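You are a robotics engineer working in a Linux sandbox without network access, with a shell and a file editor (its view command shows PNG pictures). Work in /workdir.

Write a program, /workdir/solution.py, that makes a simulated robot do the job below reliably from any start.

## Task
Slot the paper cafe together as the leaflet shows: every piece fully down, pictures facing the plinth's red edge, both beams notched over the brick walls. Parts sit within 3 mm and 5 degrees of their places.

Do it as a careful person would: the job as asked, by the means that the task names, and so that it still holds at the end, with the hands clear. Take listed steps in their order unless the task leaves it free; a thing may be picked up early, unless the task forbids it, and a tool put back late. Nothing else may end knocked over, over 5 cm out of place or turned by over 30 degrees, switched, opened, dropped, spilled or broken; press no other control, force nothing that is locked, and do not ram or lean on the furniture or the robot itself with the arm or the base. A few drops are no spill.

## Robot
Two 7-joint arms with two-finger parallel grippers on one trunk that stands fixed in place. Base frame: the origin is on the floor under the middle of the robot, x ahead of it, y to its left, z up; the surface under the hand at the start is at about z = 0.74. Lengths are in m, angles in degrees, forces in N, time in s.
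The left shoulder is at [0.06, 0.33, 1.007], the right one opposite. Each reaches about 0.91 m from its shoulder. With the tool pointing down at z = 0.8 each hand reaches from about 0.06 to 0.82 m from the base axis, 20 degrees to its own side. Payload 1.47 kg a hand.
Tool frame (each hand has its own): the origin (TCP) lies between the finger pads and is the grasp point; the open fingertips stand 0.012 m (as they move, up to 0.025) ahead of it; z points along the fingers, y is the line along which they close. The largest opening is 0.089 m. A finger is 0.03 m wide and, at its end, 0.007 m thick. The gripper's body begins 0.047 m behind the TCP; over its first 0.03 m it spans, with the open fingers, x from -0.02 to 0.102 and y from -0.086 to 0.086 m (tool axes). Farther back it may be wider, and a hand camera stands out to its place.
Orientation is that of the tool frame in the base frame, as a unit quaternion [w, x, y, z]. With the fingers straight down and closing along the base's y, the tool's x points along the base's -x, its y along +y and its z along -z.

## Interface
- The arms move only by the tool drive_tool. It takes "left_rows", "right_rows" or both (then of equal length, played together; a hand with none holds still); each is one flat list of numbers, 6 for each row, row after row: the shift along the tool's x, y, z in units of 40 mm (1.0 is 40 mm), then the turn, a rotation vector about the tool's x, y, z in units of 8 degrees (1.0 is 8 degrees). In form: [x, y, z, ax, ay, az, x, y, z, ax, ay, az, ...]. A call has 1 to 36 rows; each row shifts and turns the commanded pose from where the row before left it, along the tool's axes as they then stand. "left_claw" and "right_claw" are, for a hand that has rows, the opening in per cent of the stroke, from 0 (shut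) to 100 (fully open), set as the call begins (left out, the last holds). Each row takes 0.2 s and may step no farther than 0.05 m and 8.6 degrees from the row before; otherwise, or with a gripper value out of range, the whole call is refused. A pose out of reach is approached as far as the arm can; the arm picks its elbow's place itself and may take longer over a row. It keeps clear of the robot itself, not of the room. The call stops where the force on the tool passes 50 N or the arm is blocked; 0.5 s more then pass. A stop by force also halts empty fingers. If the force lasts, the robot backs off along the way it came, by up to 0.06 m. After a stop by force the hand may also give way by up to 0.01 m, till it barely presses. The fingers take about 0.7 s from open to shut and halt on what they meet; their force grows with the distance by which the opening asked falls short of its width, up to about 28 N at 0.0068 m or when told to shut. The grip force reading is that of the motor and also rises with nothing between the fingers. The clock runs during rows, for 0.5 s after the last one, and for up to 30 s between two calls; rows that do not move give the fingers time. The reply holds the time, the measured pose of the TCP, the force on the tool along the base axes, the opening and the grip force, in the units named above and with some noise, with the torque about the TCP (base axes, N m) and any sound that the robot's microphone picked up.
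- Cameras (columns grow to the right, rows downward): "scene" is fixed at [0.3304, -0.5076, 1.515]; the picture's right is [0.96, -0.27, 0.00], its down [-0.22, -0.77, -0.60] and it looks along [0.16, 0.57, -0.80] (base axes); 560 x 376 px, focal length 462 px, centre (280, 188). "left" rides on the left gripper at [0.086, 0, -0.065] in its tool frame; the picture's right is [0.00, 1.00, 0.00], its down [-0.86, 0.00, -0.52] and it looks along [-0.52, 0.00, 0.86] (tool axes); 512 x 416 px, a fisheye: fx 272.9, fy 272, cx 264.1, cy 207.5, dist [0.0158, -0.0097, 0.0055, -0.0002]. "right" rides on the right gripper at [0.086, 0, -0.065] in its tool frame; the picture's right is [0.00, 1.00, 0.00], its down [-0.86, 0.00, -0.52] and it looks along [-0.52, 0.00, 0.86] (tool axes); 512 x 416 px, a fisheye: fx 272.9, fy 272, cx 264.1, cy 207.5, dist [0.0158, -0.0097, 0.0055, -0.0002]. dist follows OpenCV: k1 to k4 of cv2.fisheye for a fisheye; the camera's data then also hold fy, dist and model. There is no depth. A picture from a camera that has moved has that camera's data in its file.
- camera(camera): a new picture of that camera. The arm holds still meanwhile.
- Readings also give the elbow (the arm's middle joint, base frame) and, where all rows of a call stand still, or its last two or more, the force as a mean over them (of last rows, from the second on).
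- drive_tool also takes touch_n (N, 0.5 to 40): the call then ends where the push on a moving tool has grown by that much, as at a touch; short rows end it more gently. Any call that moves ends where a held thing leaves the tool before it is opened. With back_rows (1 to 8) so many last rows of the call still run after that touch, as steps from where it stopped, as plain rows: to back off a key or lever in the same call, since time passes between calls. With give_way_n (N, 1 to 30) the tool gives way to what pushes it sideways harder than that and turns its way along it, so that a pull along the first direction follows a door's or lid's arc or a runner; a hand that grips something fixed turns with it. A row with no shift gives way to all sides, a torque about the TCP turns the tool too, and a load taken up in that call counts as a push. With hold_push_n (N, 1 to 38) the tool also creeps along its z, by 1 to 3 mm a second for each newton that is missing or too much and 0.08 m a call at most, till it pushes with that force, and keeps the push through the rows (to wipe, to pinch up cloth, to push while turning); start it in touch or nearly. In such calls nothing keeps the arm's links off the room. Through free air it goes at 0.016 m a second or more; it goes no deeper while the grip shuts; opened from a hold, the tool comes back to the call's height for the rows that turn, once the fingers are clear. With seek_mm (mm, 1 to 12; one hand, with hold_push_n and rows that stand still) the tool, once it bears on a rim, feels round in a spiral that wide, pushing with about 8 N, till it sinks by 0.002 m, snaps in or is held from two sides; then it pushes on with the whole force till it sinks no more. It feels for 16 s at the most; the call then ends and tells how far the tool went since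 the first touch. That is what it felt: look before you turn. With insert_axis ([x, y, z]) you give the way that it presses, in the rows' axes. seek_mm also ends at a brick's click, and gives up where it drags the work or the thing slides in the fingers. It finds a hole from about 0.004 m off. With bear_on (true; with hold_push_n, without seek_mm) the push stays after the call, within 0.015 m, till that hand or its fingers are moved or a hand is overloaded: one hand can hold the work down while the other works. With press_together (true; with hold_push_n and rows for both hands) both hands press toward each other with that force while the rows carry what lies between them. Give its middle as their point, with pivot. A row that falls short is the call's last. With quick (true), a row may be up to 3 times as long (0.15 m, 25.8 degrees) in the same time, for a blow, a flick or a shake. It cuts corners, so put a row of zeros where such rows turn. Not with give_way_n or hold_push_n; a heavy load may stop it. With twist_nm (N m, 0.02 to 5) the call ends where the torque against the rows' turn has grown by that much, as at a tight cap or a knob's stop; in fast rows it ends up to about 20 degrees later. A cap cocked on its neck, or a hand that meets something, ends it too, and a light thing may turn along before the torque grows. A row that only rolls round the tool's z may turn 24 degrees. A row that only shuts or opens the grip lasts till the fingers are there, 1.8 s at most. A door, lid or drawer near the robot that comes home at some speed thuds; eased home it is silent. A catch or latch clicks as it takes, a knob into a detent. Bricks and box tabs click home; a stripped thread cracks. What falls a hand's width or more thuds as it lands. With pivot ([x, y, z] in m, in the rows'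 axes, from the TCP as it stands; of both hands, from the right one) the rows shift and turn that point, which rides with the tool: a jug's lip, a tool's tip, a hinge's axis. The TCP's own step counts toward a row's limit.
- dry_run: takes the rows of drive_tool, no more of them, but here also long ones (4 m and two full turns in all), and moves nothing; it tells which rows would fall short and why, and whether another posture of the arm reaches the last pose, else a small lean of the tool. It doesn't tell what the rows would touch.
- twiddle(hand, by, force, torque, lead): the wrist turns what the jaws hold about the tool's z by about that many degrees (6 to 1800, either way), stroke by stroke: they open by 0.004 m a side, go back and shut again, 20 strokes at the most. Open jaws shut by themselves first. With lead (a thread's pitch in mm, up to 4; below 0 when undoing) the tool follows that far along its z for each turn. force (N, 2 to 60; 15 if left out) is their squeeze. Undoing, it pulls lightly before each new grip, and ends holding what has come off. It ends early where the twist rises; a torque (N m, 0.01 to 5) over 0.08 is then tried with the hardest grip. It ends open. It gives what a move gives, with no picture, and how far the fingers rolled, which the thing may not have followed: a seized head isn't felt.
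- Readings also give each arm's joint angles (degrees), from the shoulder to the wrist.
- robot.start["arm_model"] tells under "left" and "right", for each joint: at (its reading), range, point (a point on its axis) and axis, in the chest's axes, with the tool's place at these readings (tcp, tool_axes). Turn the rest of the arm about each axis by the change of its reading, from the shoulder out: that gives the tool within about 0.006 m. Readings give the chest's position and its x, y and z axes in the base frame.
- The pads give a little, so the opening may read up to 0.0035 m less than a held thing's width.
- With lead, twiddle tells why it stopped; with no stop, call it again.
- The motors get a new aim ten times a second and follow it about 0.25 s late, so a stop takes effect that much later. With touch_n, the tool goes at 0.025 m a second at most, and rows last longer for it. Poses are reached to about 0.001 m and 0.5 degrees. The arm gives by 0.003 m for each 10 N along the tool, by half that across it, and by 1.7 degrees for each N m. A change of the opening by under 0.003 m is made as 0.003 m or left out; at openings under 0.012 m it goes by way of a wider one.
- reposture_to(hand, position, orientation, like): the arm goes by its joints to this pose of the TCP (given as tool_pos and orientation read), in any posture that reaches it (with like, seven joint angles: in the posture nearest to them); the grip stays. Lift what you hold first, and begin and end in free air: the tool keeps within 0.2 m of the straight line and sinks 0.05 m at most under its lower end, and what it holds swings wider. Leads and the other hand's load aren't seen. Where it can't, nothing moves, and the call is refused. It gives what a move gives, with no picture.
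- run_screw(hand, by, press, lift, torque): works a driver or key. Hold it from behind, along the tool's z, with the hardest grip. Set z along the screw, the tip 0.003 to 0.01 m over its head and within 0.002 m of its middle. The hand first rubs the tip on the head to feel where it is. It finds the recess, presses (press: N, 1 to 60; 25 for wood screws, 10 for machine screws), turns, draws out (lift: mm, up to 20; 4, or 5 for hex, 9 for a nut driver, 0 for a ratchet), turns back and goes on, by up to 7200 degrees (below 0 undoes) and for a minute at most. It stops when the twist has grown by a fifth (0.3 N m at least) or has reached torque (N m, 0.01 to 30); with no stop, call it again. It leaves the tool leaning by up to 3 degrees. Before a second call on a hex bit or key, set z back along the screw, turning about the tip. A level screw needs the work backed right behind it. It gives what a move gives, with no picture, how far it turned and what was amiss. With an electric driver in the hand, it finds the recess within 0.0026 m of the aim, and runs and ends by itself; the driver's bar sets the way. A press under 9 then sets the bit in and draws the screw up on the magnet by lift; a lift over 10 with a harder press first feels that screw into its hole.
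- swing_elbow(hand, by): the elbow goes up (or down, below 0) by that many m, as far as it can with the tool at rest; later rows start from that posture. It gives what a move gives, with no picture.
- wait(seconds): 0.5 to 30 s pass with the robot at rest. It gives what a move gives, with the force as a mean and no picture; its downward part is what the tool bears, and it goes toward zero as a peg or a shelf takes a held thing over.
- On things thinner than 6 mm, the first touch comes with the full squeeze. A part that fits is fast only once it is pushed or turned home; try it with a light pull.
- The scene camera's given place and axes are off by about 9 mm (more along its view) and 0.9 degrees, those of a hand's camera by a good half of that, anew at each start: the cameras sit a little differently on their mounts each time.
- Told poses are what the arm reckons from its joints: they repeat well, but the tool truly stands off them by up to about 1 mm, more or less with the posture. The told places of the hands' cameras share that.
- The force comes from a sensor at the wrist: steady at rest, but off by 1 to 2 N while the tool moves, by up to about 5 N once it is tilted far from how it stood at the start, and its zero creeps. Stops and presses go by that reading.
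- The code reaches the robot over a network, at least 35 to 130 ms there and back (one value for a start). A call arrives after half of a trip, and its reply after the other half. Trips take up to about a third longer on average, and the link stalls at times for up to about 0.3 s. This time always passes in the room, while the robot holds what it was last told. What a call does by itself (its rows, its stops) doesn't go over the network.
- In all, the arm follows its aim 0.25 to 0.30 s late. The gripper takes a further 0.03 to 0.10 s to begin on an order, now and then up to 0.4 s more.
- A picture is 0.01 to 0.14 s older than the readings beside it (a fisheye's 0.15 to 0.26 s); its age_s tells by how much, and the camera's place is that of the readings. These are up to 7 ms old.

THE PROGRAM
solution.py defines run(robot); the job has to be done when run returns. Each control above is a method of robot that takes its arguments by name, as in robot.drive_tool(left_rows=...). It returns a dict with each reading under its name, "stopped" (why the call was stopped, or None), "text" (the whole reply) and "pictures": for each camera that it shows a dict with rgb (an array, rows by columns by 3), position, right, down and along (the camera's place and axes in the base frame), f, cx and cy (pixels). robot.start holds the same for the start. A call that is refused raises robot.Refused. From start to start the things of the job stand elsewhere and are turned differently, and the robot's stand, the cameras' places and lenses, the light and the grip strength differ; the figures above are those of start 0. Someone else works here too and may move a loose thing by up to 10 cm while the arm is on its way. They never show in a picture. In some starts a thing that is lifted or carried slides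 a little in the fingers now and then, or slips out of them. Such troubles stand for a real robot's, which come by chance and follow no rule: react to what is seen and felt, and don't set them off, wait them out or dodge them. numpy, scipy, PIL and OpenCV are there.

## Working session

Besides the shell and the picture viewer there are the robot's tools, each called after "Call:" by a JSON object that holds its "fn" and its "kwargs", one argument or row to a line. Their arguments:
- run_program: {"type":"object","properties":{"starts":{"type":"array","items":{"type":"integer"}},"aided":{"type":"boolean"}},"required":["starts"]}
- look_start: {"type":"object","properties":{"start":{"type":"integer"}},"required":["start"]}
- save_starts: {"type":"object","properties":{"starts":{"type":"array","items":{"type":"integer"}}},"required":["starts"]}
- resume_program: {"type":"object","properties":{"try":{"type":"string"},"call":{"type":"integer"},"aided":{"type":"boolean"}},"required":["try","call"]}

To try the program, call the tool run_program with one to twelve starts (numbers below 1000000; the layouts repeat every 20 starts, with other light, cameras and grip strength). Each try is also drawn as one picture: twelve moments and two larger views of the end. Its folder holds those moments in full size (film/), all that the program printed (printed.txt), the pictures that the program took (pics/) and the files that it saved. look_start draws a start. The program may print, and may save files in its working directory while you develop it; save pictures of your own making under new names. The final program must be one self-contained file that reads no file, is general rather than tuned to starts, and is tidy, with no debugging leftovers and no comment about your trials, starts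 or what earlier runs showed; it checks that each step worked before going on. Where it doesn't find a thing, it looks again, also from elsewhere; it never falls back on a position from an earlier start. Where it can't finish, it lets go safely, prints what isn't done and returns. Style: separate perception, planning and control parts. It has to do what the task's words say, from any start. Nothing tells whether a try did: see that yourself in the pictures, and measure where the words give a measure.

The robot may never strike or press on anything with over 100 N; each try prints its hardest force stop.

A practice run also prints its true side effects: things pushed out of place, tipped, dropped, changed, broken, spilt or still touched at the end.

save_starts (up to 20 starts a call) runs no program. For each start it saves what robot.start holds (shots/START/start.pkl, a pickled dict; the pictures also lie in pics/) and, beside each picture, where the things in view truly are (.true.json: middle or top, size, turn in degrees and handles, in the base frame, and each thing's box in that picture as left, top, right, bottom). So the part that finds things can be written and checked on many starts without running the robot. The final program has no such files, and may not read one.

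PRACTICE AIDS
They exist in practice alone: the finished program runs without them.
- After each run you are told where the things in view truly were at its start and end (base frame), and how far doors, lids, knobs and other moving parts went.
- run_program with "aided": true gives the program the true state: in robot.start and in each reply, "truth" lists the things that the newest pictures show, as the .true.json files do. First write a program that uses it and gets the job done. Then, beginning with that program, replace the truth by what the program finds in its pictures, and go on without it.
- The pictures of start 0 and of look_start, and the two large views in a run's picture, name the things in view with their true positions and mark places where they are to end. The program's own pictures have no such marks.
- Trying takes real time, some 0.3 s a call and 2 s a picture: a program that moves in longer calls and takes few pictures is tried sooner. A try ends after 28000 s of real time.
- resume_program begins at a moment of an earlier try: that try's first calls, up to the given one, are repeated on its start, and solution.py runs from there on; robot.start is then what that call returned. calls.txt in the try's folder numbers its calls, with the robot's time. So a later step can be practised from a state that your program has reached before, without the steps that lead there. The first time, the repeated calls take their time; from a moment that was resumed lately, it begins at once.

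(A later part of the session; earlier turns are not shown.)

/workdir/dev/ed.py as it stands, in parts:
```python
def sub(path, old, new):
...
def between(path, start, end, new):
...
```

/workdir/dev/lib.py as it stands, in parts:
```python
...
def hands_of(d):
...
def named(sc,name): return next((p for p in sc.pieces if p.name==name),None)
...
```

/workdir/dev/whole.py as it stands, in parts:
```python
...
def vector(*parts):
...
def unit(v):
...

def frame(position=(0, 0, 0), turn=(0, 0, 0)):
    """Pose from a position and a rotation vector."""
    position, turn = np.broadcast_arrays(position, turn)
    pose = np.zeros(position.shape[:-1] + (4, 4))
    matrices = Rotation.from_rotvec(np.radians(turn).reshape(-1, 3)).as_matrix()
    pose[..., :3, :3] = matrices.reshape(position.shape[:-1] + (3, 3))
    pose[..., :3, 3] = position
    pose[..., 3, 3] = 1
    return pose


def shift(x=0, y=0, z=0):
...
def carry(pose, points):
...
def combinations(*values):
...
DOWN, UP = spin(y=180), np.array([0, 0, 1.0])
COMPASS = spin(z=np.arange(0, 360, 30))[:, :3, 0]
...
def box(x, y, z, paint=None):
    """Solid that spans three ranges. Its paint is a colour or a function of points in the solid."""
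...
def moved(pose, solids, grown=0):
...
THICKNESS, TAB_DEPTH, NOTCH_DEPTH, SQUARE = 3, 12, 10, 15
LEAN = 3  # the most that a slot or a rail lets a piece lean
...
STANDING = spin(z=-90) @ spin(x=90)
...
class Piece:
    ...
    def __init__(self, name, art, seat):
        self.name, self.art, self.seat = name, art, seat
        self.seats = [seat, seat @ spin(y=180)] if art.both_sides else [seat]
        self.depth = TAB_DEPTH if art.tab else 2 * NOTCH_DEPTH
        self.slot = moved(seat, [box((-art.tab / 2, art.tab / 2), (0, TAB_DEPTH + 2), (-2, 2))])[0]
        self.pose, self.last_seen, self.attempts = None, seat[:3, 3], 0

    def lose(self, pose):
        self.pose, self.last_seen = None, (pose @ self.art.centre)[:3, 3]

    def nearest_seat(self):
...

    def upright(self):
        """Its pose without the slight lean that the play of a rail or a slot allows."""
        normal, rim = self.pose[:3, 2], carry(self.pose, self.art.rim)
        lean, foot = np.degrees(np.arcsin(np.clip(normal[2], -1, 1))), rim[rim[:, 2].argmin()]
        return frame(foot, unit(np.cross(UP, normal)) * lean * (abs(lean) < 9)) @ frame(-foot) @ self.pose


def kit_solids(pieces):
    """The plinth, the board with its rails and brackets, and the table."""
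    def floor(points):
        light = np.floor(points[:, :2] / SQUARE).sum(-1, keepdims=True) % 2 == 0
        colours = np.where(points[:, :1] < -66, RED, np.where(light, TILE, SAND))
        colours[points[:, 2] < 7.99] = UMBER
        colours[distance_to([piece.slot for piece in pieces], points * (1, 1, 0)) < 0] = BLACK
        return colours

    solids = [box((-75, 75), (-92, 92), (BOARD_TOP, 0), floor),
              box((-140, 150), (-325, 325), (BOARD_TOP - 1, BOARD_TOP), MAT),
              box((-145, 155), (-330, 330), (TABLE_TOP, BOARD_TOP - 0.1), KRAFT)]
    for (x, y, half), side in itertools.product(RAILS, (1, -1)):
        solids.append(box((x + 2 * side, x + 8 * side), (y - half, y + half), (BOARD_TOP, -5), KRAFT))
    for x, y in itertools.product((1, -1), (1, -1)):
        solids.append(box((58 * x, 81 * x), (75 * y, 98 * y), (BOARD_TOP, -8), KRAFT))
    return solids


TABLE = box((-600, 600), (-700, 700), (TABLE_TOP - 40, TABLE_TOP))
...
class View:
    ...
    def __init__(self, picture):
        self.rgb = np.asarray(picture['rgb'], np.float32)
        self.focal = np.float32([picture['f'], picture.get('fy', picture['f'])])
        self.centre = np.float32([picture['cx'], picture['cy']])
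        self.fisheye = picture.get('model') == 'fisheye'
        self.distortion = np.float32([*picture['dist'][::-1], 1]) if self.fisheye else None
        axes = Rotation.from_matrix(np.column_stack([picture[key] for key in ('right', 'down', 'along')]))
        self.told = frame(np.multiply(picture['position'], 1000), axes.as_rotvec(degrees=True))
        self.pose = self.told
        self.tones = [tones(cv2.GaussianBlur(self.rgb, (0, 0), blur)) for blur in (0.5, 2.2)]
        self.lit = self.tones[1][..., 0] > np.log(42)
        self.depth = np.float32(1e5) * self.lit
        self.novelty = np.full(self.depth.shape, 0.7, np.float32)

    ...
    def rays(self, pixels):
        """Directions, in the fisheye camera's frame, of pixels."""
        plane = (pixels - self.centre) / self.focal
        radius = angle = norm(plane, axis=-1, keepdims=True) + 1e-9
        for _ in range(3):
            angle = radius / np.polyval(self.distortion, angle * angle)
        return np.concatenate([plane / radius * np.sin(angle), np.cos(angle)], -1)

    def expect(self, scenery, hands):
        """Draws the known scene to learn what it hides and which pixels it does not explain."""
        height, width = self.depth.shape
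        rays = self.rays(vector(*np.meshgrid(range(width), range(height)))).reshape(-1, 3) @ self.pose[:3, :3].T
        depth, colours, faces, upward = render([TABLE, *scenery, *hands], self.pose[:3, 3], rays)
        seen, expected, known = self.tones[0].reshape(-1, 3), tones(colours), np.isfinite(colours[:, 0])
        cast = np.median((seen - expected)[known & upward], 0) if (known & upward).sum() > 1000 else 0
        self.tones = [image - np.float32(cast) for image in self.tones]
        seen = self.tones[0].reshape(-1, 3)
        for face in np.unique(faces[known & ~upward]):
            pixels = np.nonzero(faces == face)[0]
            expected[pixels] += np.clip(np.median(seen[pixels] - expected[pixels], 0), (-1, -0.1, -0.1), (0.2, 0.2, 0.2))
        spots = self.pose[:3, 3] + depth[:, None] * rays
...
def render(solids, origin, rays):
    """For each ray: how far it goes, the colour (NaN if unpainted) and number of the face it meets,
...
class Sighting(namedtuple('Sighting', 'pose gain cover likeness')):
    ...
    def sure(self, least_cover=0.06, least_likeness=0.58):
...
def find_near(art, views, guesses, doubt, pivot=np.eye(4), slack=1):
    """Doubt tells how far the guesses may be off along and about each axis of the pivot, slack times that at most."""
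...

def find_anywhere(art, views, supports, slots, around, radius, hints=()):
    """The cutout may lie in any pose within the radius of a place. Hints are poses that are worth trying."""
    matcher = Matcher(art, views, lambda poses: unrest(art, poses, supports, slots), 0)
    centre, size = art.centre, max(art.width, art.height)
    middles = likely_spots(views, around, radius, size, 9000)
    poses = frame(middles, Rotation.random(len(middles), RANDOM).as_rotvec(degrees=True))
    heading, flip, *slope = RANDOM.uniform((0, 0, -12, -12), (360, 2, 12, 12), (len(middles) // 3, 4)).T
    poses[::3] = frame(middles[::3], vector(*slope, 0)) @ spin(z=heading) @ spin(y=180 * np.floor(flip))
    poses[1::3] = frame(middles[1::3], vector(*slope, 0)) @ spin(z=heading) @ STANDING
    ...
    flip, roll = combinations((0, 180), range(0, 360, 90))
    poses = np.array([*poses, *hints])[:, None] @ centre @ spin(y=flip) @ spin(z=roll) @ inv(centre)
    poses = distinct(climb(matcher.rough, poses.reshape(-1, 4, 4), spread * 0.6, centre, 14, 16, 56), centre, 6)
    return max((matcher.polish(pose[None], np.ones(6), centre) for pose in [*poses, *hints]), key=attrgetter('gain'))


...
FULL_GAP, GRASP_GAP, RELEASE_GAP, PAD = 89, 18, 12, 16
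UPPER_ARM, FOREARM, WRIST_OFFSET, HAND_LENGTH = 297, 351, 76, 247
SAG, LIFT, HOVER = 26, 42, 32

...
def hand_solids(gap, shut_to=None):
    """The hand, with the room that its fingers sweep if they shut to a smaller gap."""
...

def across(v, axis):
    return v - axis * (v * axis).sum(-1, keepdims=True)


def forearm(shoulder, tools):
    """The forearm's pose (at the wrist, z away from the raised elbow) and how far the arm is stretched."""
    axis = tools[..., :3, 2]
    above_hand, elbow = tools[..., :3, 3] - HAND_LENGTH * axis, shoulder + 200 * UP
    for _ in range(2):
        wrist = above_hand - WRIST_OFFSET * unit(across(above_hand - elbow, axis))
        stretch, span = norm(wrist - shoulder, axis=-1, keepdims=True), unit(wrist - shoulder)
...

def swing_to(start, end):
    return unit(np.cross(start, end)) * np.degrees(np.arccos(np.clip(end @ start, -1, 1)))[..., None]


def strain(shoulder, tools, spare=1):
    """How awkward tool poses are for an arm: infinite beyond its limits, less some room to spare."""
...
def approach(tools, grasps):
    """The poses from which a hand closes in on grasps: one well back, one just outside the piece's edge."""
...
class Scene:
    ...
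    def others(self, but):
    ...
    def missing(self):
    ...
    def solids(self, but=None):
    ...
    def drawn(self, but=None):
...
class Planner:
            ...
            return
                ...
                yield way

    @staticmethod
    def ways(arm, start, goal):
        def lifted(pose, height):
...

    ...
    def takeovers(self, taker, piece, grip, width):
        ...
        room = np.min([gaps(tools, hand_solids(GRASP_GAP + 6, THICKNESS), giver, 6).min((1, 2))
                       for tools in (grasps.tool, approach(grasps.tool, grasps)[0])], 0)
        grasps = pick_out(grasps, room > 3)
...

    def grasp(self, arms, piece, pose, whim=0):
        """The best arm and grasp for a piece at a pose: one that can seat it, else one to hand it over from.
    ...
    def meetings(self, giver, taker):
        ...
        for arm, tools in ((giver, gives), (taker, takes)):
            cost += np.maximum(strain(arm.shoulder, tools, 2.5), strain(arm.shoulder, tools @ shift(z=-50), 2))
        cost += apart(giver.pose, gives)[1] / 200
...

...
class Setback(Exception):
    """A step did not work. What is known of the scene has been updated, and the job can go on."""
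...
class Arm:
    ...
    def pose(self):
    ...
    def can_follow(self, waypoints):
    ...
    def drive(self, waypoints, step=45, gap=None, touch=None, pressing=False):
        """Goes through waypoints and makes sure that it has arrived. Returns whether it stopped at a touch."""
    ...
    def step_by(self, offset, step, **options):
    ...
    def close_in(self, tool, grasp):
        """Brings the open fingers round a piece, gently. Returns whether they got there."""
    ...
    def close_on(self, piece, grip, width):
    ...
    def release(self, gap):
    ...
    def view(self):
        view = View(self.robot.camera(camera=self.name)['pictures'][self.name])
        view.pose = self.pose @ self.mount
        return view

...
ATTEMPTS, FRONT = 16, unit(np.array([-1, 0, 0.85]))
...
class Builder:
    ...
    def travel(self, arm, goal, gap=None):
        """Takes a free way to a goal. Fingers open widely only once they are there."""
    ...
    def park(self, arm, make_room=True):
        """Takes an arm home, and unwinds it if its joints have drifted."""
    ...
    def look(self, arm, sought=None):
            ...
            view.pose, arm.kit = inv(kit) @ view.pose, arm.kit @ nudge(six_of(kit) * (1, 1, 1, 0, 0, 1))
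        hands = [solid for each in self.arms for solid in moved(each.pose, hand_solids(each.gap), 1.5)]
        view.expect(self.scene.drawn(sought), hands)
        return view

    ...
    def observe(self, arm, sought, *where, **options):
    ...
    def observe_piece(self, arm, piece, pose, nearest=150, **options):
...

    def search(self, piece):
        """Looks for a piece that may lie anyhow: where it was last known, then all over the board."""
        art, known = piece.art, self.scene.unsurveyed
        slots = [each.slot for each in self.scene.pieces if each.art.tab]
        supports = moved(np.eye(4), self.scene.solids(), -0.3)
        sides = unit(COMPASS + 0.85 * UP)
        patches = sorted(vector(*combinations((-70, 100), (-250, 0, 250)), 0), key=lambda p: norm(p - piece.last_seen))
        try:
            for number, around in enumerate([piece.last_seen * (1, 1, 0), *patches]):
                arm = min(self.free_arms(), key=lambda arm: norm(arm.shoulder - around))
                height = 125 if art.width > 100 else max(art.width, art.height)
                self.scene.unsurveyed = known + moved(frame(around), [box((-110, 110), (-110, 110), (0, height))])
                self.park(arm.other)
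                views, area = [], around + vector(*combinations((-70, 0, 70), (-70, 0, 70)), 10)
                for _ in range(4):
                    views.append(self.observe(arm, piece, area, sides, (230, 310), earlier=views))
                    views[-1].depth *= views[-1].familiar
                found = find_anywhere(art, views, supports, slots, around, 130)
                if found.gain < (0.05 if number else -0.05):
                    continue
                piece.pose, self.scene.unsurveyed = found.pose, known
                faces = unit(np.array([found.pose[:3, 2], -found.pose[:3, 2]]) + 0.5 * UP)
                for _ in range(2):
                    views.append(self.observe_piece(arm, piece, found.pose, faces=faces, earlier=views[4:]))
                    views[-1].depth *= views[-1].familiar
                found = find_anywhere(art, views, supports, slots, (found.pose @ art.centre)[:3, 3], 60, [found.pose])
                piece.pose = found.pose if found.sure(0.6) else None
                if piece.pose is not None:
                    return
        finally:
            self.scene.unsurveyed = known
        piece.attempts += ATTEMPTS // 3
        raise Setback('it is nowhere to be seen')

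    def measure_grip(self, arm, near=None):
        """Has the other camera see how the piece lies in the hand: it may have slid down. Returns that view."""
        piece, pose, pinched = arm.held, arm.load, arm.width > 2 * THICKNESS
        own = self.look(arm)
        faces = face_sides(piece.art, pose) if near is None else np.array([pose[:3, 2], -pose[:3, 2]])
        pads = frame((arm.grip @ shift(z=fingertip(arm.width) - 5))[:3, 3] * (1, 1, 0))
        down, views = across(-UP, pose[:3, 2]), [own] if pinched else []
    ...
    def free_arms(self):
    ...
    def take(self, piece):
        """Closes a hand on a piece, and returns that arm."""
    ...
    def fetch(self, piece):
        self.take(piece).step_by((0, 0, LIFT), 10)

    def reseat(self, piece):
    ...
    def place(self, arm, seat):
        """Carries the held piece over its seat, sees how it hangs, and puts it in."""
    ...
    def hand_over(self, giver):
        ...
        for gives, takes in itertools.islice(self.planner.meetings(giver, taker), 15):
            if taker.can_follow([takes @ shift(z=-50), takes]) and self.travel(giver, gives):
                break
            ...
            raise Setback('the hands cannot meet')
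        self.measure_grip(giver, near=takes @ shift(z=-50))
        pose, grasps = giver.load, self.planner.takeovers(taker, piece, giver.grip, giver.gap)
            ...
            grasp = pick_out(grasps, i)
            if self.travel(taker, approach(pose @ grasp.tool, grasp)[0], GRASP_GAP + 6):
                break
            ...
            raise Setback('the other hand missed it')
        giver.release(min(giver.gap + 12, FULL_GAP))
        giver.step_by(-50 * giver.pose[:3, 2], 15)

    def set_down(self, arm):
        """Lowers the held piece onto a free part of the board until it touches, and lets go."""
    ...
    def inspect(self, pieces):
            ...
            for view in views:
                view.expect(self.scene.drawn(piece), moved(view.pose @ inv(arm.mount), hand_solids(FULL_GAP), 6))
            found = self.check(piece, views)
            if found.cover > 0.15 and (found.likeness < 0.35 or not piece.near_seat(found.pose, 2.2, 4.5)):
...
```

```bash
cd /workdir; cat dev/tail.py dev/x_drop.py dev/x_cfg.py dev/resume.py dev/brief.sh dev/log.sh dev/lib.py dev/ed.py; ls dev; ls; ls runs 2>/dev/null | tail -30
```

```text
# ======================= development tail (never in the final file) =======================
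import time, pickle, traceback, functools
np.set_printoptions(precision=1, suppress=True, linewidth=220)
DEV = dict(depth=0, t=0.0, calls=0, views=[], builder=None, truth=None, events=[])
def say(*a):
    print(f"{DEV['t']:6.1f} #{DEV['calls']:<4d}" + '  ' * DEV['depth'], *a)
def brief(a):
    if isinstance(a, (Arm, Piece)): return a.name
    if isinstance(a, Sighting): return f'S({six_of(a.pose)} gain {a.gain:.2f} like {a.likeness:.2f} cover {a.cover:.2f})'
    if isinstance(a, Grasp) and np.ndim(a.gap) == 0: return f'G({six_of(a.tool)} gap {a.gap} w {a.width} bite {a.bite} pitch {a.pitch})'
    if isinstance(a, tuple): return '(' + ', '.join(map(brief, a)) + ')'
    if isinstance(a, (bool, np.bool_, str)): return str(a)
    if isinstance(a, (int, float, np.floating)): return f'{a:.1f}'
    return ''
def traced(cls, *names):
    for name in names:
        def wrap(f, name=name):
            @functools.wraps(f)
            def g(self, *a, **k):
                say('>', name, getattr(self, 'name', ''), *[s for s in map(brief, a) if s])
                DEV['depth'] += 1; c = time.process_time()
                try:
                    r = f(self, *a, **k)
                finally:
                    DEV['depth'] -= 1
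                if brief(r): say('<', name, brief(r), f'cpu {time.process_time() - c:.1f}')
                return r
            return g
        setattr(cls, name, wrap(getattr(cls, name)))
class Spy:
    def __init__(self, robot):
        self.r, self.start, self.Refused = robot, robot.start, robot.Refused
    def __getattr__(self, name):
        def call(**k):
            DEV['calls'] += 1
            if DEV['calls'] > DEV.get('limit', 1100): raise RuntimeError('too many calls')
            try:
                reply = getattr(self.r, name)(**k)
            except self.Refused as e:
                say('!! refused', name, e); raise
            DEV['t'] = reply.get('t', DEV['t'])
            if name == 'camera' and 'truth' in reply: DEV['truth'] = reply['truth']
            if name == 'dry_run' and 'fall short' in reply['text']: say('dry:', reply['text'][:200])
            if name == 'drive_tool':
                side = 'left' if 'left_rows' in k else 'right'
                arm = DEV['builder'].arms[side == 'right']
                if reply['stopped'] or 'touch_n' in k or 'sound' in reply or side + '_claw' in k and arm.held is None and k[side + '_claw'] == 0:
                    arm.readings.update(reply)
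                    foot = six_of(inv(arm.held.seat) @ arm.load) if arm.held else ''
                    say('.', side, 'stop:', (reply['stopped'] or '-')[:70], 'F', np.array(reply[side + '_force']), f'gap {arm.gap:.1f}', foot, reply.get('sound', ''))
            return reply
        return call
def truth_of(piece):
    things = DEV['truth']
    if not things: return ''
    things = things['things'] if isinstance(things, dict) else things
    key = piece.name.replace('left ', '').replace('right ', '')
    plinth = [t for t in things if 'plinth' in t['name']]
    if plinth: DEV['plinth'] = np.array(plinth[0]['centre']) * 1000 + (0, 0, 8)
    if 'plinth' not in DEV: return ''
    return ' | '.join(f"{np.array(t['centre']) * 1000 - DEV['plinth']} yaw {t['yaw']} tilt {t['tilt']}" for t in things if key in t['name'])
def told(piece, pose):
    c = (pose @ piece.art.centre)[:3, 3]
    say('=', piece.name, 'centre', c, 'yaw', f'{np.degrees(np.arctan2(pose[1, 0], pose[0, 0])):.1f}', 'tilt', f'{np.degrees(np.arccos(np.clip(pose[2, 1], -1, 1))):.1f}', ' TRUE', truth_of(piece))
def after(cls, name, hook):
    f = getattr(cls, name)
    def g(self, *a, **k):
        r = f(self, *a, **k); hook(self, r, *a, **k); return r
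    setattr(cls, name, g)
def keep_view(self, view, arm, sought=None):
    DEV['views'].append(dict(call=DEV['calls'], arm=arm.name, rgb=np.uint8(view.rgb), focal=view.focal, centre=view.centre, dist=view.distortion, pose=view.pose,
        sought=sought and sought.name, pieces={p.name: p.pose for p in self.scene.pieces}, truth=DEV['truth'], plinth=DEV.get('plinth'),
        arms=[dict(pose=a.pose, gap=a.gap, grip=a.grip, held=a.held and a.held.name, kit=a.kit, mount=a.mount) for a in self.arms]))
after(Builder, 'look', keep_view)
_fit = fit_plinth
def fit_plinth(*a):
    DEV['fit'] = _fit(*a); return DEV['fit']
after(Builder, 'look', lambda s, r, arm, *a: say('view', arm.name, 'plinth', None if DEV['fit'] is None else np.round(six_of(DEV['fit']), 1).tolist(), f'misfit {r.misfit:.2f}'))
_attempt = Builder.attempt
def _a(self, step, piece):
    DEV.setdefault('states', []).append(dict(call=DEV['calls'], pieces=[(p.pose, p.last_seen, p.attempts) for p in self.scene.pieces],
        arms=[dict(kit=a.kit, mount=a.mount, grip=a.grip, width=a.width, held=a.held and a.held.name, aim=a.aim, doubt=a.doubt) for a in self.arms],
        readings={k: v for k, v in self.arms[0].readings.items() if k.startswith(('left', 'right', 'chest'))}))
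    return _attempt(self, step, piece)
Builder.attempt = _a
after(Builder, 'calibrate', lambda s, r, arm: say('kit', six_of(arm.kit), 'mount', six_of(arm.mount)))
after(Builder, 'survey', lambda s, r: [told(p, p.pose) for p in s.scene.pieces if p.pose is not None])
after(Builder, 'measure_grip', lambda s, r, arm, **k: (told(arm.held, arm.load), say('grip', six_of(arm.grip))))
_check = Builder.check
def _c(p, v):
    r = _check(p, v); say('check', brief(r)); told(p, r.pose); return r
Builder.check = staticmethod(_c)
after(Builder, 'look_before_taking', lambda s, r, arm, p, g: told(p, p.pose))
after(Builder, 'search', lambda s, r, p: told(p, p.pose))
for name in ('near', 'in_rails', 'anywhere'):
    def _w(*a, f=globals()['find_' + name], name=name, **k):
        r = f(*a, **k); say(name, brief(r)); return r
    globals()['find_' + name] = _w
traced(Builder, 'locate_kit', 'calibrate', 'survey', 'search', 'measure_grip', 'choose_grasp', 'fetch', 'reseat', 'let_go', 'place', 'wall_tops', 'hand_over', 'set_down', 'relocate', 'inspect', 'finish')
after(Builder, 'wall_tops', lambda s, r, *a: say('tops', np.array(r)))
_drive = Arm.drive
def _d(self, waypoints, *a, **k):
    try: return _drive(self, waypoints, *a, **k)
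    except Shortfall:
        say('SHORT', self.name, six_of(inv(waypoints[-1]) @ self.pose), 'goal', six_of(waypoints[-1]), self.read('joint angles').round(), self.readings['text'][:300].replace(chr(10), ' ')); raise
Arm.drive = _d
traced(Arm, 'feel_down', 'scoop_up', 'straddle', 'insert', 'unfold', 'rise')
after(Builder, 'park', lambda s, r, arm, *a: say('parked', arm.name, arm.read('joint angles').round()))
def run(robot):
    spy = Spy(robot)
    if 'start' in DEV: spy.start = DEV['start']
    builder = DEV['builder'] = Builder(spy)
    try:
        try:
            builder.build()
        except (Setback, robot.Refused) as reason:
            print(f'Cannot go on: {reason}')
        builder.finish()
    except Exception:
        print(traceback.format_exc())
    pickle.dump(DEV['views'], open('views.pkl', 'wb')); pickle.dump(DEV.get('states'), open('states.pkl', 'wb'))
    print('cpu', time.process_time(), 'calls', DEV['calls'], 'attempts', [p.attempts for p in builder.scene.pieces])

DROPS, DROP_RANDOM = set(), np.random.default_rng(DROP_SEED)
_place = Builder.place
def _dropping(self, arm, seat):
    piece = arm.held
    if piece.name in DROPS or not any(k in piece.name for k in DROP_THESE):
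        return _place(self, arm, seat)
    DROPS.add(piece.name)
    self.park(arm.other)
    goal = shift(z=piece.depth + HOVER) @ seat @ arm.grip
    way = next(self.planner.routes(arm, goal, arm.gap))
    tools = np.concatenate(glide(arm.shoulder, [arm.pose, *way], 25, 8))
    n = int(np.clip(DROP_RANDOM.uniform(-0.1, 1.1), 0, 0.999) * len(tools))
    arm.drive(list(tools[:n + 1]), 45) if n < 6 else arm.drive(list(tools[n % 3:n + 1:3]), 30)
    say('DROP', piece.name, six_of(arm.load))
    piece.lose(arm.load); arm.release(9); arm.set_gap(0)
    raise Setback('dropped on purpose')
Builder.place = _dropping
DROP_SEED, DROP_THESE = 1, ['espresso', 'dresser', 'plant', 'counter']
"""usage: resume.py RUN call  -> dev/x_resume.py restoring the state of the last attempt that began at or before that call"""
import sys, glob, pickle, base64
run, call = sys.argv[1], int(sys.argv[2])
S = pickle.load(open(glob.glob(f'/workdir/runs/{run}*/states.pkl')[0], 'rb'))
s = [s for s in S if s['call'] <= call][-1]
open('/workdir/dev/x_resume.py', 'w').write(f'''
import base64
STATE = pickle.loads(base64.b64decode({base64.b64encode(pickle.dumps(s))!r}))
DEV['start'], DEV['calls'] = STATE['readings'], STATE['call']
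DEV['limit'] = STATE['call'] + {int(sys.argv[3]) if len(sys.argv) > 3 else 1100}
def _init(self, robot, name, readings):
    self.robot, self.name, self.readings, self.side = robot, name, readings, 1 if name == 'left' else -1
    self.chest = frame(np.multiply(readings['chest position'], 1000))
    self.__dict__.update(STATE['arms'][name == 'right'])
Arm.__init__ = _init
def _prepare(self):
    self.scene.unsurveyed = []
    for p, (pose, seen, attempts, *rest) in zip(self.scene.pieces, STATE['pieces']):
        p.pose, p.last_seen, p.attempts = pose, seen, min(attempts, 2)
        if rest: p.hint = rest[0]
    for a in self.arms:
        a.held = next((p for p in self.scene.pieces if p.name == a.held), None)
    if self.scene.pieces[9].seated() and not all(p.seated() for p in self.scene.pieces[10:]): Builder.inspect = lambda *a: None
Builder.prepare = _prepare
''')
print('resume at call', s['call'])
#!/bin/bash
# usage: brief.sh RUN from to  (short log)
/workdir/dev/log.sh $1 $2 $3 | grep -v " near S\|> unfold\|> fetch\|^  \|^ *File\|^ *\^\|^ *~" | sed 's/^ *[0-9.]* #/#/; s/ centre / /; s/cpu [0-9.]*//; s/stopped in row //; s/G(\[[^]]*\]/G(/; s/anywhere S(\[[^]]*\]/any/; s/\. \]/]/g; s/\. / /g; s/\.\]/]/g' | cut -c1-135
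#!/bin/bash
# usage: log.sh RUN [from] [to]
grep -v "view .* plinth\|> choose_grasp\|parked\|check S\|> measure_grip\|> let_go\|> insert\|> place" /workdir/runs/$1*/printed.txt | awk -v a=${2:-0} -v b=${3:-99999} '{ if (match($0,/#[0-9]+/)) n=substr($0,RSTART+1,RLENGTH-1)+0; if (n>=a && n<=b) print}' | sed 's/  */ /g; s/stopped in row \([0-9]*\) ([a-z]* hand): the force on the tool changed by as[a-z ]*/touch@\1 /' | cut -c1-170
import glob, pickle, time, sys
src=''.join(open(f).read() for f in sorted(glob.glob('/workdir/src/[1-9]_*.py')))
open('/workdir/dev/whole.py','w').write(src)
sys.path.insert(0,'/workdir/dev')
from whole import *
np.set_printoptions(precision=2, suppress=True, linewidth=200)
def mm(T): T=T.copy(); T[:3,3]*=1000; return T
def tool_of(r,arm):
    w,x,y,z=r[arm+'_orientation']; return frame(np.multiply(r[arm+'_tool_pos'],1000),Rotation.from_quat([x,y,z,w]).as_rotvec(degrees=True))
KEY={'espresso':'espresso machine','dresser':'dresser','plant':'pot plant','counter':'counter','bluechair':'blue chair','table':'round table','redchair':'red chair','flowers':'flower box','chalkboard':'chalkboard','striped':'striped wall','brickL':'left brick wall','brickR':'right brick wall','bunting':'bunting beam','awning':'awning beam'}
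RAILAT={'espresso':(30,-175),'dresser':(30,-265),'counter':(30,255),'plant':(30,160),'bluechair':(-45,160),'table':(-45,290),'chalkboard':(-45,222),'redchair':(-45,-165),'flowers':(-45,-270),'striped':(127,0),'brickL':(120,222),'brickR':(120,-222),'bunting':(-110,222),'awning':(-110,-222)}
def outline(img,view,art,pose,col=(0,255,0),k=1):
    cs,_=cv2.findContours(art.mask,cv2.RETR_EXTERNAL,cv2.CHAIN_APPROX_NONE)
    c=cs[0][::4,0]/art.SCALE-(art.width/2,0)
    z=1.5*np.sign((inv(pose)@view.pose)[2,3])
    uv=view.pixels(carry(inv(view.pose)@pose,vector(c[:,0],c[:,1],z)))
    cv2.polylines(img,[np.int32((uv+.5)*k*8)],True,col,1,cv2.LINE_AA,3)
def load_view(d):
    pic=dict(rgb=d['rgb'],f=d['focal'][0],fy=d['focal'][1],cx=d['centre'][0],cy=d['centre'][1],model='fisheye',dist=list(d['dist'][:4][::-1]),right=[1,0,0],down=[0,1,0],along=[0,0,1],position=[0,0,0])
    v=View(pic); v.pose=d['pose']; return v
def hands_of(d):
    return [s for a in d['arms'] for s in moved(a['pose'],hand_solids(a['gap']),1.5)]
def scene_of(d):
    sc=Scene()
    for p in sc.pieces: p.pose=d['pieces'][p.name]
    return sc
def named(sc,name): return next((p for p in sc.pieces if p.name==name),None)
def expected_view(d):
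    v=load_view(d); sc=scene_of(d); v.expect(sc.drawn(named(sc,d['sought'])),hands_of(d)); return v,sc
def panel(v):
    nov=cv2.cvtColor(np.uint8(v.novelty*255),cv2.COLOR_GRAY2RGB); nov[v.depth==0]=(255,0,0)
    return np.uint8(v.rgb),nov
def save(name,rows):
    cv2.imwrite('/workdir/view/'+name+'.png',np.vstack([np.hstack(r) for r in rows])[:,:,::-1])
def views_of(run): return pickle.load(open(glob.glob(f'/workdir/runs/{run}*/views.pkl')[0],'rb'))
def true_rail(p):
    key={v:k for k,v in KEY.items()}[p.name]; x,y=RAILAT[key]; return shift(x,y,BOARD_TOP)@STANDING
def unwarp(v,art,pose,k=4,pad=4):
    xs=np.arange(-art.width/2-pad,art.width/2+pad,1/k); ys=np.arange(art.height+pad,-pad,-1/k)
    z=1.5*np.sign((inv(pose)@v.pose)[2,3])
    P=vector(*np.meshgrid(xs,ys),z); uv=v.pixels(carry(inv(v.pose)@pose,P))
    return np.uint8(lookup(v.rgb,uv))
def drawing(art,k=4,pad=4):
    xs=np.arange(-art.width/2-pad,art.width/2+pad,1/k); ys=np.arange(art.height+pad,-pad,-1/k)
    uv=vector(*np.meshgrid((xs+art.width/2)*art.SCALE,ys*art.SCALE))
    return lookup(art.picture*art.mask[...,None],uv)
def fit_h(rows):
    W=max(sum(i.shape[1] for i in r) for r in rows); out=[]
    for r in rows:
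        H=max(i.shape[0] for i in r); row=np.hstack([np.pad(i,((0,H-i.shape[0]),(0,0),(0,0))) for i in r]); out.append([np.pad(row,((0,0),(0,W-row.shape[1]),(0,0)))])
    return out
class Stub:
    def __init__(s,a,side,sc):
        s.side=side; s.name='left' if side>0 else 'right'; s.kit=a['kit']; s.mount=a['mount']; s.pose=a['pose']; s.gap=a['gap']; s.grip=a['grip']; s.held=named(sc,a['held']); s.chest=shift(z=1007); s.width=s.gap
    shoulder,home,columns,load=Arm.shoulder,Arm.home,Arm.columns,Arm.load
def stubs(d):
    sc=scene_of(d); sc.unsurveyed=[]; L,R=Stub(d['arms'][0],1,sc),Stub(d['arms'][1],-1,sc); L.other,R.other=R,L
    return sc,Planner(sc),L,R
def sub(path, old, new):
    path='/workdir/src/'+[f for f in __import__('os').listdir('/workdir/src') if f.startswith(str(path))][0] if isinstance(path,int) else path
    s=open(path).read()
    assert s.count(old)==1, (path, s.count(old), old)
    open(path,'w').write(s.replace(old,new))
def between(path, start, end, new):
    path='/workdir/src/'+[f for f in __import__('os').listdir('/workdir/src') if f.startswith(str(path))][0] if isinstance(path,int) else path
    s=open(path).read()
    assert s.count(start)==1, (path, s.count(start), start)
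    a=s.index(start); b=s.index(end,a+1) if end else len(s)
    open(path,'w').write(s[:a]+new+s[b:])
a1.py
a2.py
b1.py
b2.py
base.py
brief.sh
cal.py
drop1.py
e1.py
e2.py
e3.py
e4.py
e5.py
e6.py
ed.py
ex1.py
ex2.py
ex3.py
ex4.py
ex5.py
k1.py
lib.py
log.sh
mk.sh
p1.py
p2.py
p3.py
p4.py
p5.py
p_.py
proto.py
q1.py
resume.py
stat1.py
stat2.py
t1.py
t2.py
t3.py
t4.py
t5.py
t6.py
t7.py
t8.py
t9.py
tail.py
u1.py
v1.py
v2.py
v3.py
v4.py
v5.py
whole.py
x_cfg.py
x_drop.py
x_release.py
x_resume.py
dev
pics
runs
shots
solution.py
src
start0
view
002_start11
003_start0
004_start0
005_start0
006_start0
007_start12
008_start14
009_start10
010_start1
010_start12
010_start2
010_start3
011_start2
011_start23
011_start3
012_start14
012_start15
012_start9
013_start0
014_start0
015_start1
016_start2
017_start2
018_start2
019_start2
020_start2
021_start2
```

```bash
cd /workdir/dev; cp -r ../src /tmp/src_before_$(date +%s); cat > p_.py <<'EOF'
from ed import *
# geometry: swing_to and across move here
sub(4, '''def across(v, axis):
    return v - axis * (v * axis).sum(-1, keepdims=True)


''', '')
sub(4, '''def swing_to(start, end):
    return unit(np.cross(start, end)) * np.degrees(np.arccos(np.clip(end @ start, -1, 1)))[..., None]


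''', '')
sub(1, '''def frame(position''', '''def across(v, axis):
    return v - axis * (v * axis).sum(-1, keepdims=True)


def swing_to(start, end):
    """The rotation vector that turns one direction into others."""
    return unit(np.cross(start, end)) * np.degrees(np.arccos(np.clip(end @ start, -1, 1)))[..., None]


def frame(position''')
between(2, '''    def upright(self):''', '''

def kit_solids''', '''    def upright(self):
        """Its pose without the slight lean and turn that the play of a rail or a slot allows."""
        normal, rim = self.pose[:3, 2], carry(self.pose, self.art.rim)
        swing = swing_to(normal, max(COMPASS[::3], key=normal.dot))
        foot = rim[rim[:, 2] < rim[:, 2].min() + 1].mean(0)
        return frame(foot, swing * (norm(swing) < 9)) @ frame(-foot) @ self.pose
''')
sub(2, '''        self.pose, self.last_seen, self.attempts = None, seat[:3, 3], 0

    def lose(self, pose):
        self.pose, self.last_seen = None, (pose @ self.art.centre)[:3, 3]
''', '''        self.pose, self.last_pose, self.attempts = None, seat, 0

    def lose(self, pose):
        self.pose, self.last_pose = None, pose

    def middle(self, pose):
        return (pose @ self.art.centre)[:3, 3]
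''')
# views remember the hands
sub(3, '''        self.pose = self.told
''', '''        self.pose, self.hands = self.told, []
''')
sub(3, '''    def expect(self, scenery, hands):''', '''    def expect(self, scenery):''')
sub(3, '''render([TABLE, *scenery, *hands], self''', '''render([TABLE, *scenery, *self.hands], self''')
sub(5, '''        view.pose = self.pose @ self.mount
''', '''        view.pose = self.pose @ self.mount
''')
sub(6, '''        hands = [solid for each in self.arms for solid in moved(each.pose, hand_solids(each.gap), 1.5)]
        view.expect(self.scene.drawn(sought), hands)
''', '''        view.hands = [solid for each in self.arms for solid in moved(each.pose, hand_solids(each.gap), 1.5)]
        view.expect(self.scene.drawn(sought))
''')
sub(6, '''                view.expect(self.scene.drawn(piece), moved(view.pose @ inv(arm.mount), hand_solids(FULL_GAP), 6))
''', '''                view.expect(self.scene.drawn(piece))
''')
between(6, '''    def search(self, piece):''', '''    def measure_grip(''', '''    def search(self, piece):
        """Looks for a piece that may lie anyhow: where it was last known, then all over the board."""
        known, last = self.scene.unsurveyed, piece.middle(piece.last_pose) * (1, 1, 0)
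        patches = sorted(vector(*combinations((-70, 100), (-250, 0, 250)), 0), key=lambda patch: norm(patch - last))
        keep_out = box((-110, 110), (-110, 110), (0, min(max(piece.art.width, piece.art.height), 125)))
        try:
            for around in (last, *patches):
                self.scene.unsurveyed = known + moved(frame(around), [keep_out])
                self.search_patch(piece, around, -0.05 if around is last else 0.05)
                if piece.pose is not None:
                    return
        finally:
            self.scene.unsurveyed = known
        piece.attempts += ATTEMPTS // 3
        raise Setback('it is nowhere to be seen')

    def search_patch(self, piece, around, least_gain):
        """Looks at a patch from all sides, then closely at what may be the piece or another one that is missing."""
        arm, views = min(self.free_arms(), key=lambda arm: norm(arm.shoulder - around)), []
        self.park(arm.other)
        for size, nearest, sides in ((30, 180, [FRONT]), *3 * [(70, 230, unit(COMPASS + 0.85 * UP))]):
            area = around + vector(*combinations((-size, 0, size), (-size, 0, size)), 10)
            views.append(self.observe(arm, piece, area, sides, (nearest, nearest + 80), earlier=views))
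        self.recheck(views, around)
        while piece.pose is None:
            hint = self.find(piece, views, around, 130, piece.last_pose)
            if hint.gain < least_gain:
                return
            faces, wide = unit(np.array([hint.pose[:3, 2], -hint.pose[:3, 2]]) + 0.5 * UP), len(views)
            for _ in range(2):
                views.append(self.observe_piece(arm, piece, hint.pose, faces=faces, earlier=views[wide:]))
            rivals = [each for each in self.scene.missing() if each.art is not piece.art and each is not arm.other.held]
            sightings = {each: self.find(each, views, piece.middle(hint.pose), 60, hint.pose)
                         for each in (piece, *rivals)}
            best = max(sightings, key=lambda each: sightings[each].gain)
            if not sightings[best].sure(0.6):
                return
            best.pose = sightings[best].pose

    def find(self, piece, views, around, radius, hint):
        """Sights a piece at rest in any pose, in those parts of some views where its background is known."""
        for view in views:
            view.expect(self.scene.drawn())
            view.depth *= view.familiar
        slots = [each.slot for each in self.scene.pieces if each.art.tab]
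        return find_anywhere(piece.art, views, moved(np.eye(4), self.scene.solids(), -0.3), slots, around, radius, hint)

    def recheck(self, views, around):
        """Gives up the poses of those pieces near a place that the views show to be gone."""
        for piece in self.scene.others(None):
            if norm(piece.middle(piece.pose)[:2] - around[:2]) < 150:
                for view in views:
                    view.expect(self.scene.drawn(piece))
                found = find_near(piece.art, views, piece.pose, (3, 0, 1, 2 * LEAN, 0, 0))
                if found.cover > 0.25 and found.likeness < 0.3:
                    piece.lose(piece.pose)

''')
sub(3, '''def find_anywhere(art, views, supports, slots, around, radius, hints=()):
    """The cutout may lie in any pose within the radius of a place. Hints are poses that are worth trying."""''',
'''def find_anywhere(art, views, supports, slots, around, radius, hint):
    """The cutout may lie in any pose within the radius of a place. The hint is a pose that is worth trying."""''')
sub(3, '''np.array([*poses, *hints])[:, None]''', '''np.array([*poses, hint])[:, None]''')
sub(3, '''for pose in [*poses, *hints])''', '''for pose in [*poses, hint])''')
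between(6, '''        for _ in range(3):
            guesses = frame(''', '''    @staticmethod
    def check''', '''        doubt = np.array((6, 6, 3, 8, 8, 8) if pinched else (4, 4, 0, 0, 0, 6))
        for widened in (1, 1, 1, 3, 3):
            guesses = frame(np.arange(0, 1 if pinched else 30, 4)[:, None] * down) @ arm.load
            views.append(self.observe_piece(arm.other, piece, guesses[len(guesses) // 4], 170, faces=faces, near=near,
                                            earlier=views[pinched:][-2:]))
            found = find_near(piece.art, views, guesses, widened * doubt, pads, 4)
            if found.sure(0.05, max(0.6 - 0.07 * len(views), 0.39)):
                arm.grip = inv(found.pose) @ arm.pose
                return
        self.set_down(arm)
        raise Setback('it cannot be made out in the hand')

''')
sub(6, '''it may have slid down. Returns that view."""''', '''it may have slid down."""''')
sub(6, '''        self.take(piece).step_by((0, 0, LIFT), 10)
''', '''        arm = self.take(piece)
        arm.drive(list(shift(z=np.array([TAB_DEPTH + 2, LIFT])) @ inv(arm.kit) @ arm.aim), (5, 10))
''')
# hand-over: straight in from well back
sub(4, '''                       for tools in (grasps.tool, approach(grasps.tool, grasps)[0])], 0)''',
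'''                       for tools in grasps.tool @ shift(z=np.linspace(-STANDOFF, 0, 5))[:, None]], 0)''')
sub(4, '''SAG, LIFT, HOVER = 26, 42, 32''', '''SAG, LIFT, HOVER, STANDOFF = 26, 42, 32, 80''')
sub(4, '''strain(arm.shoulder, tools @ shift(z=-50), 2))''', '''strain(arm.shoulder, tools @ shift(z=-STANDOFF), 1))''')
sub(6, '''taker.can_follow([takes @ shift(z=-50), takes])''', '''taker.can_follow([takes @ shift(z=-STANDOFF), takes])''')
sub(6, '''near=takes @ shift(z=-50))''', '''near=takes @ shift(z=-STANDOFF))''')
between(6, '''            if self.travel(taker, approach(pose @ grasp.tool''', '''        giver.release(''', '''            if self.travel(taker, pose @ grasp.tool @ shift(z=-STANDOFF), GRASP_GAP + 6):
                break
        else:
            raise Setback('the other hand cannot get at it')
        before = taker.pose
        taker.drive([approach(pose @ grasp.tool, grasp)[0]], 15)
        if not (taker.close_in(pose @ grasp.tool, grasp) and taker.close_on(piece, grasp.grip, THICKNESS)):
            taker.drive([before], 10, GRASP_GAP + 6)
            raise Setback('the other hand missed it')
''')
sub(6, '''giver.step_by(-50 * giver.pose[:3, 2], 15)''', '''giver.step_by(-STANDOFF * giver.pose[:3, 2], 15)''')
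# dev files
sub('/workdir/dev/lib.py', '''v.expect(sc.drawn(named(sc,d['sought'])),hands_of(d))''', '''v.hands=hands_of(d); v.expect(sc.drawn(named(sc,d['sought'])))''')
sub('/workdir/dev/tail.py', 'p.last_seen', 'p.last_pose')
sub('/workdir/dev/resume.py', 'p.pose, p.last_seen, p.attempts = pose, seen, min(attempts, 2)', 'p.pose, p.last_pose, p.attempts = pose, seen if np.ndim(seen) == 2 else frame(seen) @ STANDING @ inv(p.art.centre), min(attempts, 2)')
EOF
python p_.py; cd ..; dev/mk.sh dev/tail.py; cat dev/e6.py; dev/brief.sh 020 0 2000 | grep -n "search\|=" | head -70
```

```text
from lib import *
from e1 import show
from multiprocessing import Pool
ALL=views_of('020')
def job(a):
    name,lo,hi,around=a
    V=[d for d in ALL if lo<d['call']<=hi]
    EV=[expected_view(d) for d in V]; views=[e[0] for e in EV]; sc=EV[0][1]; p=named(sc,name)
    for v in views: v.depth*=v.familiar
    sup=moved(np.eye(4),sc.solids(p),-0.3); slots=[e.slot for e in sc.pieces if e.art.tab]
    f=find_anywhere(p.art,views,sup,slots,np.array(around,float),70); print(name,[d['call'] for d in V],show(f,p.art))
    out=[]
    for v in views[:2]:
        a,b=panel(v); outline(a,v,p.art,f.pose,(255,0,255)); out.append((a,b))
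    return out
R=sum(Pool(2).map(job,[('red chair',470,480,(-45,-165,0)),('pot plant',227,237,(30,160,0)),('dresser',152,162,(30,-265,0))]),[])[:4]
save('a',[[r[0] for r in R],[r[1] for r in R]])
2:#73 = espresso machine [ 30.1 -174.8 19.9] yaw -90.0 tilt 1.2 TRUE [ 30 -175 20] yaw -90.0 tilt 0
8:#80 > search espresso machine
11:#99 = espresso machine [ 28.7 -175 20.1] yaw -88.2 tilt 3.2 TRUE [ 30 -175 20] yaw -90.0 tilt 2
13:#102 = espresso machine [ 28.8 -175.6 20.1] yaw -88.2 tilt 2.6 TRUE [ 30 -175 20] yaw -90.0 tilt 2
20:#111 > search espresso machine
23:#130 = espresso machine [ 38.4 -17.1 24.6] yaw -76.4 tilt 73.8 TRUE [ 39 -17 25] yaw -73.0 tilt 74
27:#144 = espresso machine [35.9 56.6 51.2] yaw -90.2 tilt 16.4 TRUE [35 57 52] yaw -90.0 tilt 15
32:#152 = espresso machine [36 36.1 24] yaw -90.0 tilt 0.0 TRUE [35 36 25] yaw -90.0 tilt 2
35:#162 > search dresser
38:#182 = dresser [ 29.7 -318.6 11.3] yaw 27.3 tilt 90.3 TRUE [ 31 -319 10] yaw 90.0 tilt 90
45:#192 > search dresser
48:#211 = dresser [ 36.4 -28.9 31.3] yaw -89.6 tilt 23.6 TRUE [ 36 -29 32] yaw -90.0 tilt 24
52:#223 = dresser [ 36.3 -33.7 71.6] yaw -89.9 tilt 0.2 TRUE [ 36 -33 72] yaw -90.0 tilt 0
56:#227 = dresser [ 37 -34.1 27.5] yaw -90.0 tilt 1.4 TRUE [ 36 -33 28] yaw -90.0 tilt 0
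59:#237 > search pot plant
62:#256 = pot plant [ 30.6 125 -1.5] yaw -121.5 tilt 86.2 TRUE [ 30 124 -2] yaw -90.0 tilt 86
67:#271 = pot plant [-49.3 -84.8 78.8] yaw -93.0 tilt 44.0 TRUE [-48 -86 79] yaw -93.0 tilt 44
74:#282 > search pot plant
77:#301 = pot plant [-25.6 -99.6 0.1] yaw 179.0 tilt 98.4 TRUE [ -25 -100 0] yaw 179.0 tilt 98
87:#319 = pot plant [-35.8 24.7 115] yaw 173.2 tilt 70.7 TRUE [-36 23 117] yaw 175.0 tilt 66
91:#328 = pot plant [ -4.9 -7.6 106.7] yaw 176.3 tilt 67.8 TRUE [ -5 -8 106] yaw 177.0 tilt 68
95:#337 = pot plant [-40.9 -52.3 125.4] yaw 169.9 tilt 44.9 TRUE [-40 -53 127] yaw 169.0 tilt 44
99:#346 = pot plant [-63.4 -50.6 116.9] yaw -176.1 tilt 27.6 TRUE [-63 -51 118] yaw -178.0 tilt 27
103:#355 = pot plant [-33.7 59.8 129.3] yaw -158.7 tilt 46.4 TRUE [-34 59 129] yaw -158.0 tilt 47
109:#366 = pot plant [ -11.8 -122.1 87.7] yaw -114.3 tilt 47.8 TRUE [ -11 -123 88] yaw -114.0 tilt 49
113:#375 = pot plant [-59.6 -65 111.4] yaw -116.1 tilt 35.8 TRUE [-60 -66 113] yaw -116.0 tilt 35
117:#384 = pot plant [-31.3 53.2 138.5] yaw 171.6 tilt 58.6 TRUE [-31 52 138] yaw 172.0 tilt 60
121:#393 = pot plant [-35.4 16.9 138] yaw 174.4 tilt 46.6 TRUE [-35 16 139] yaw 174.0 tilt 47
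127:#403 = counter [ 30.2 254.2 13.4] yaw -90.0 tilt 0.4 TRUE [ 29 255 14] yaw -90.0 tilt 0
134:#411 > search counter
137:#430 = counter [ 9.5 19.6 18.2] yaw -90.0 tilt 0.3 TRUE [ 9 20 18] yaw -90.0 tilt 0
139:#433 = blue chair [-44.5 160.3 11] yaw -90.0 tilt 0.4 TRUE [-46 160 11] yaw -90.0 tilt 0
143:#444 = blue chair [-19.9 -38.1 58.5] yaw -90.0 tilt 0.0 TRUE [-20 -38 58] yaw -90.0 tilt 0
147:#448 = blue chair [-17.5 -36.7 15] yaw -90.0 tilt 3.2 TRUE [-19 -37 16] yaw -90.0 tilt 0
149:#453 = round table [-44.4 290.1 8.7] yaw -90.0 tilt 0.1 TRUE [-47 289 9] yaw -90.0 tilt 0
153:#464 = round table [-18.6 -1.1 56.4] yaw -89.8 tilt 0.3 TRUE [-18 -1 56] yaw -89.0 tilt 0
157:#470 = round table [-17.6 -2.2 12.7] yaw -90.0 tilt 3.2 TRUE [-19 -3 13] yaw -90.0 tilt 0
160:#480 > search red chair
168:#556 = red chair [ -47.7 -294.8 9.4] yaw 44.0 tilt 92.8 TRUE [ -45 -135 -3] yaw -90.0 tilt 90
204: r = f(self, *a, **k)
205: self.measure_grip(giver, near=takes @ shift(z=-50))
206: r = f(self, *a, **k)
207: r = f(self, *a, **k); hook(self, r, *a, **k); return r
208: views.append(self.observe_piece(arm.other, piece, guesses[len(guesses) // 4], 170, faces=faces, near=near,
209: earlier=views[pinched:]))
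213: arm.drive(way, 30 if arm.held else 45, gap if on_the_way == gap else None)
215: if self.play(self.rows(waypoints, step, pause=0 if touch else 1), gap, touch):
216: reply = self.robot.drive_tool(**options)
```

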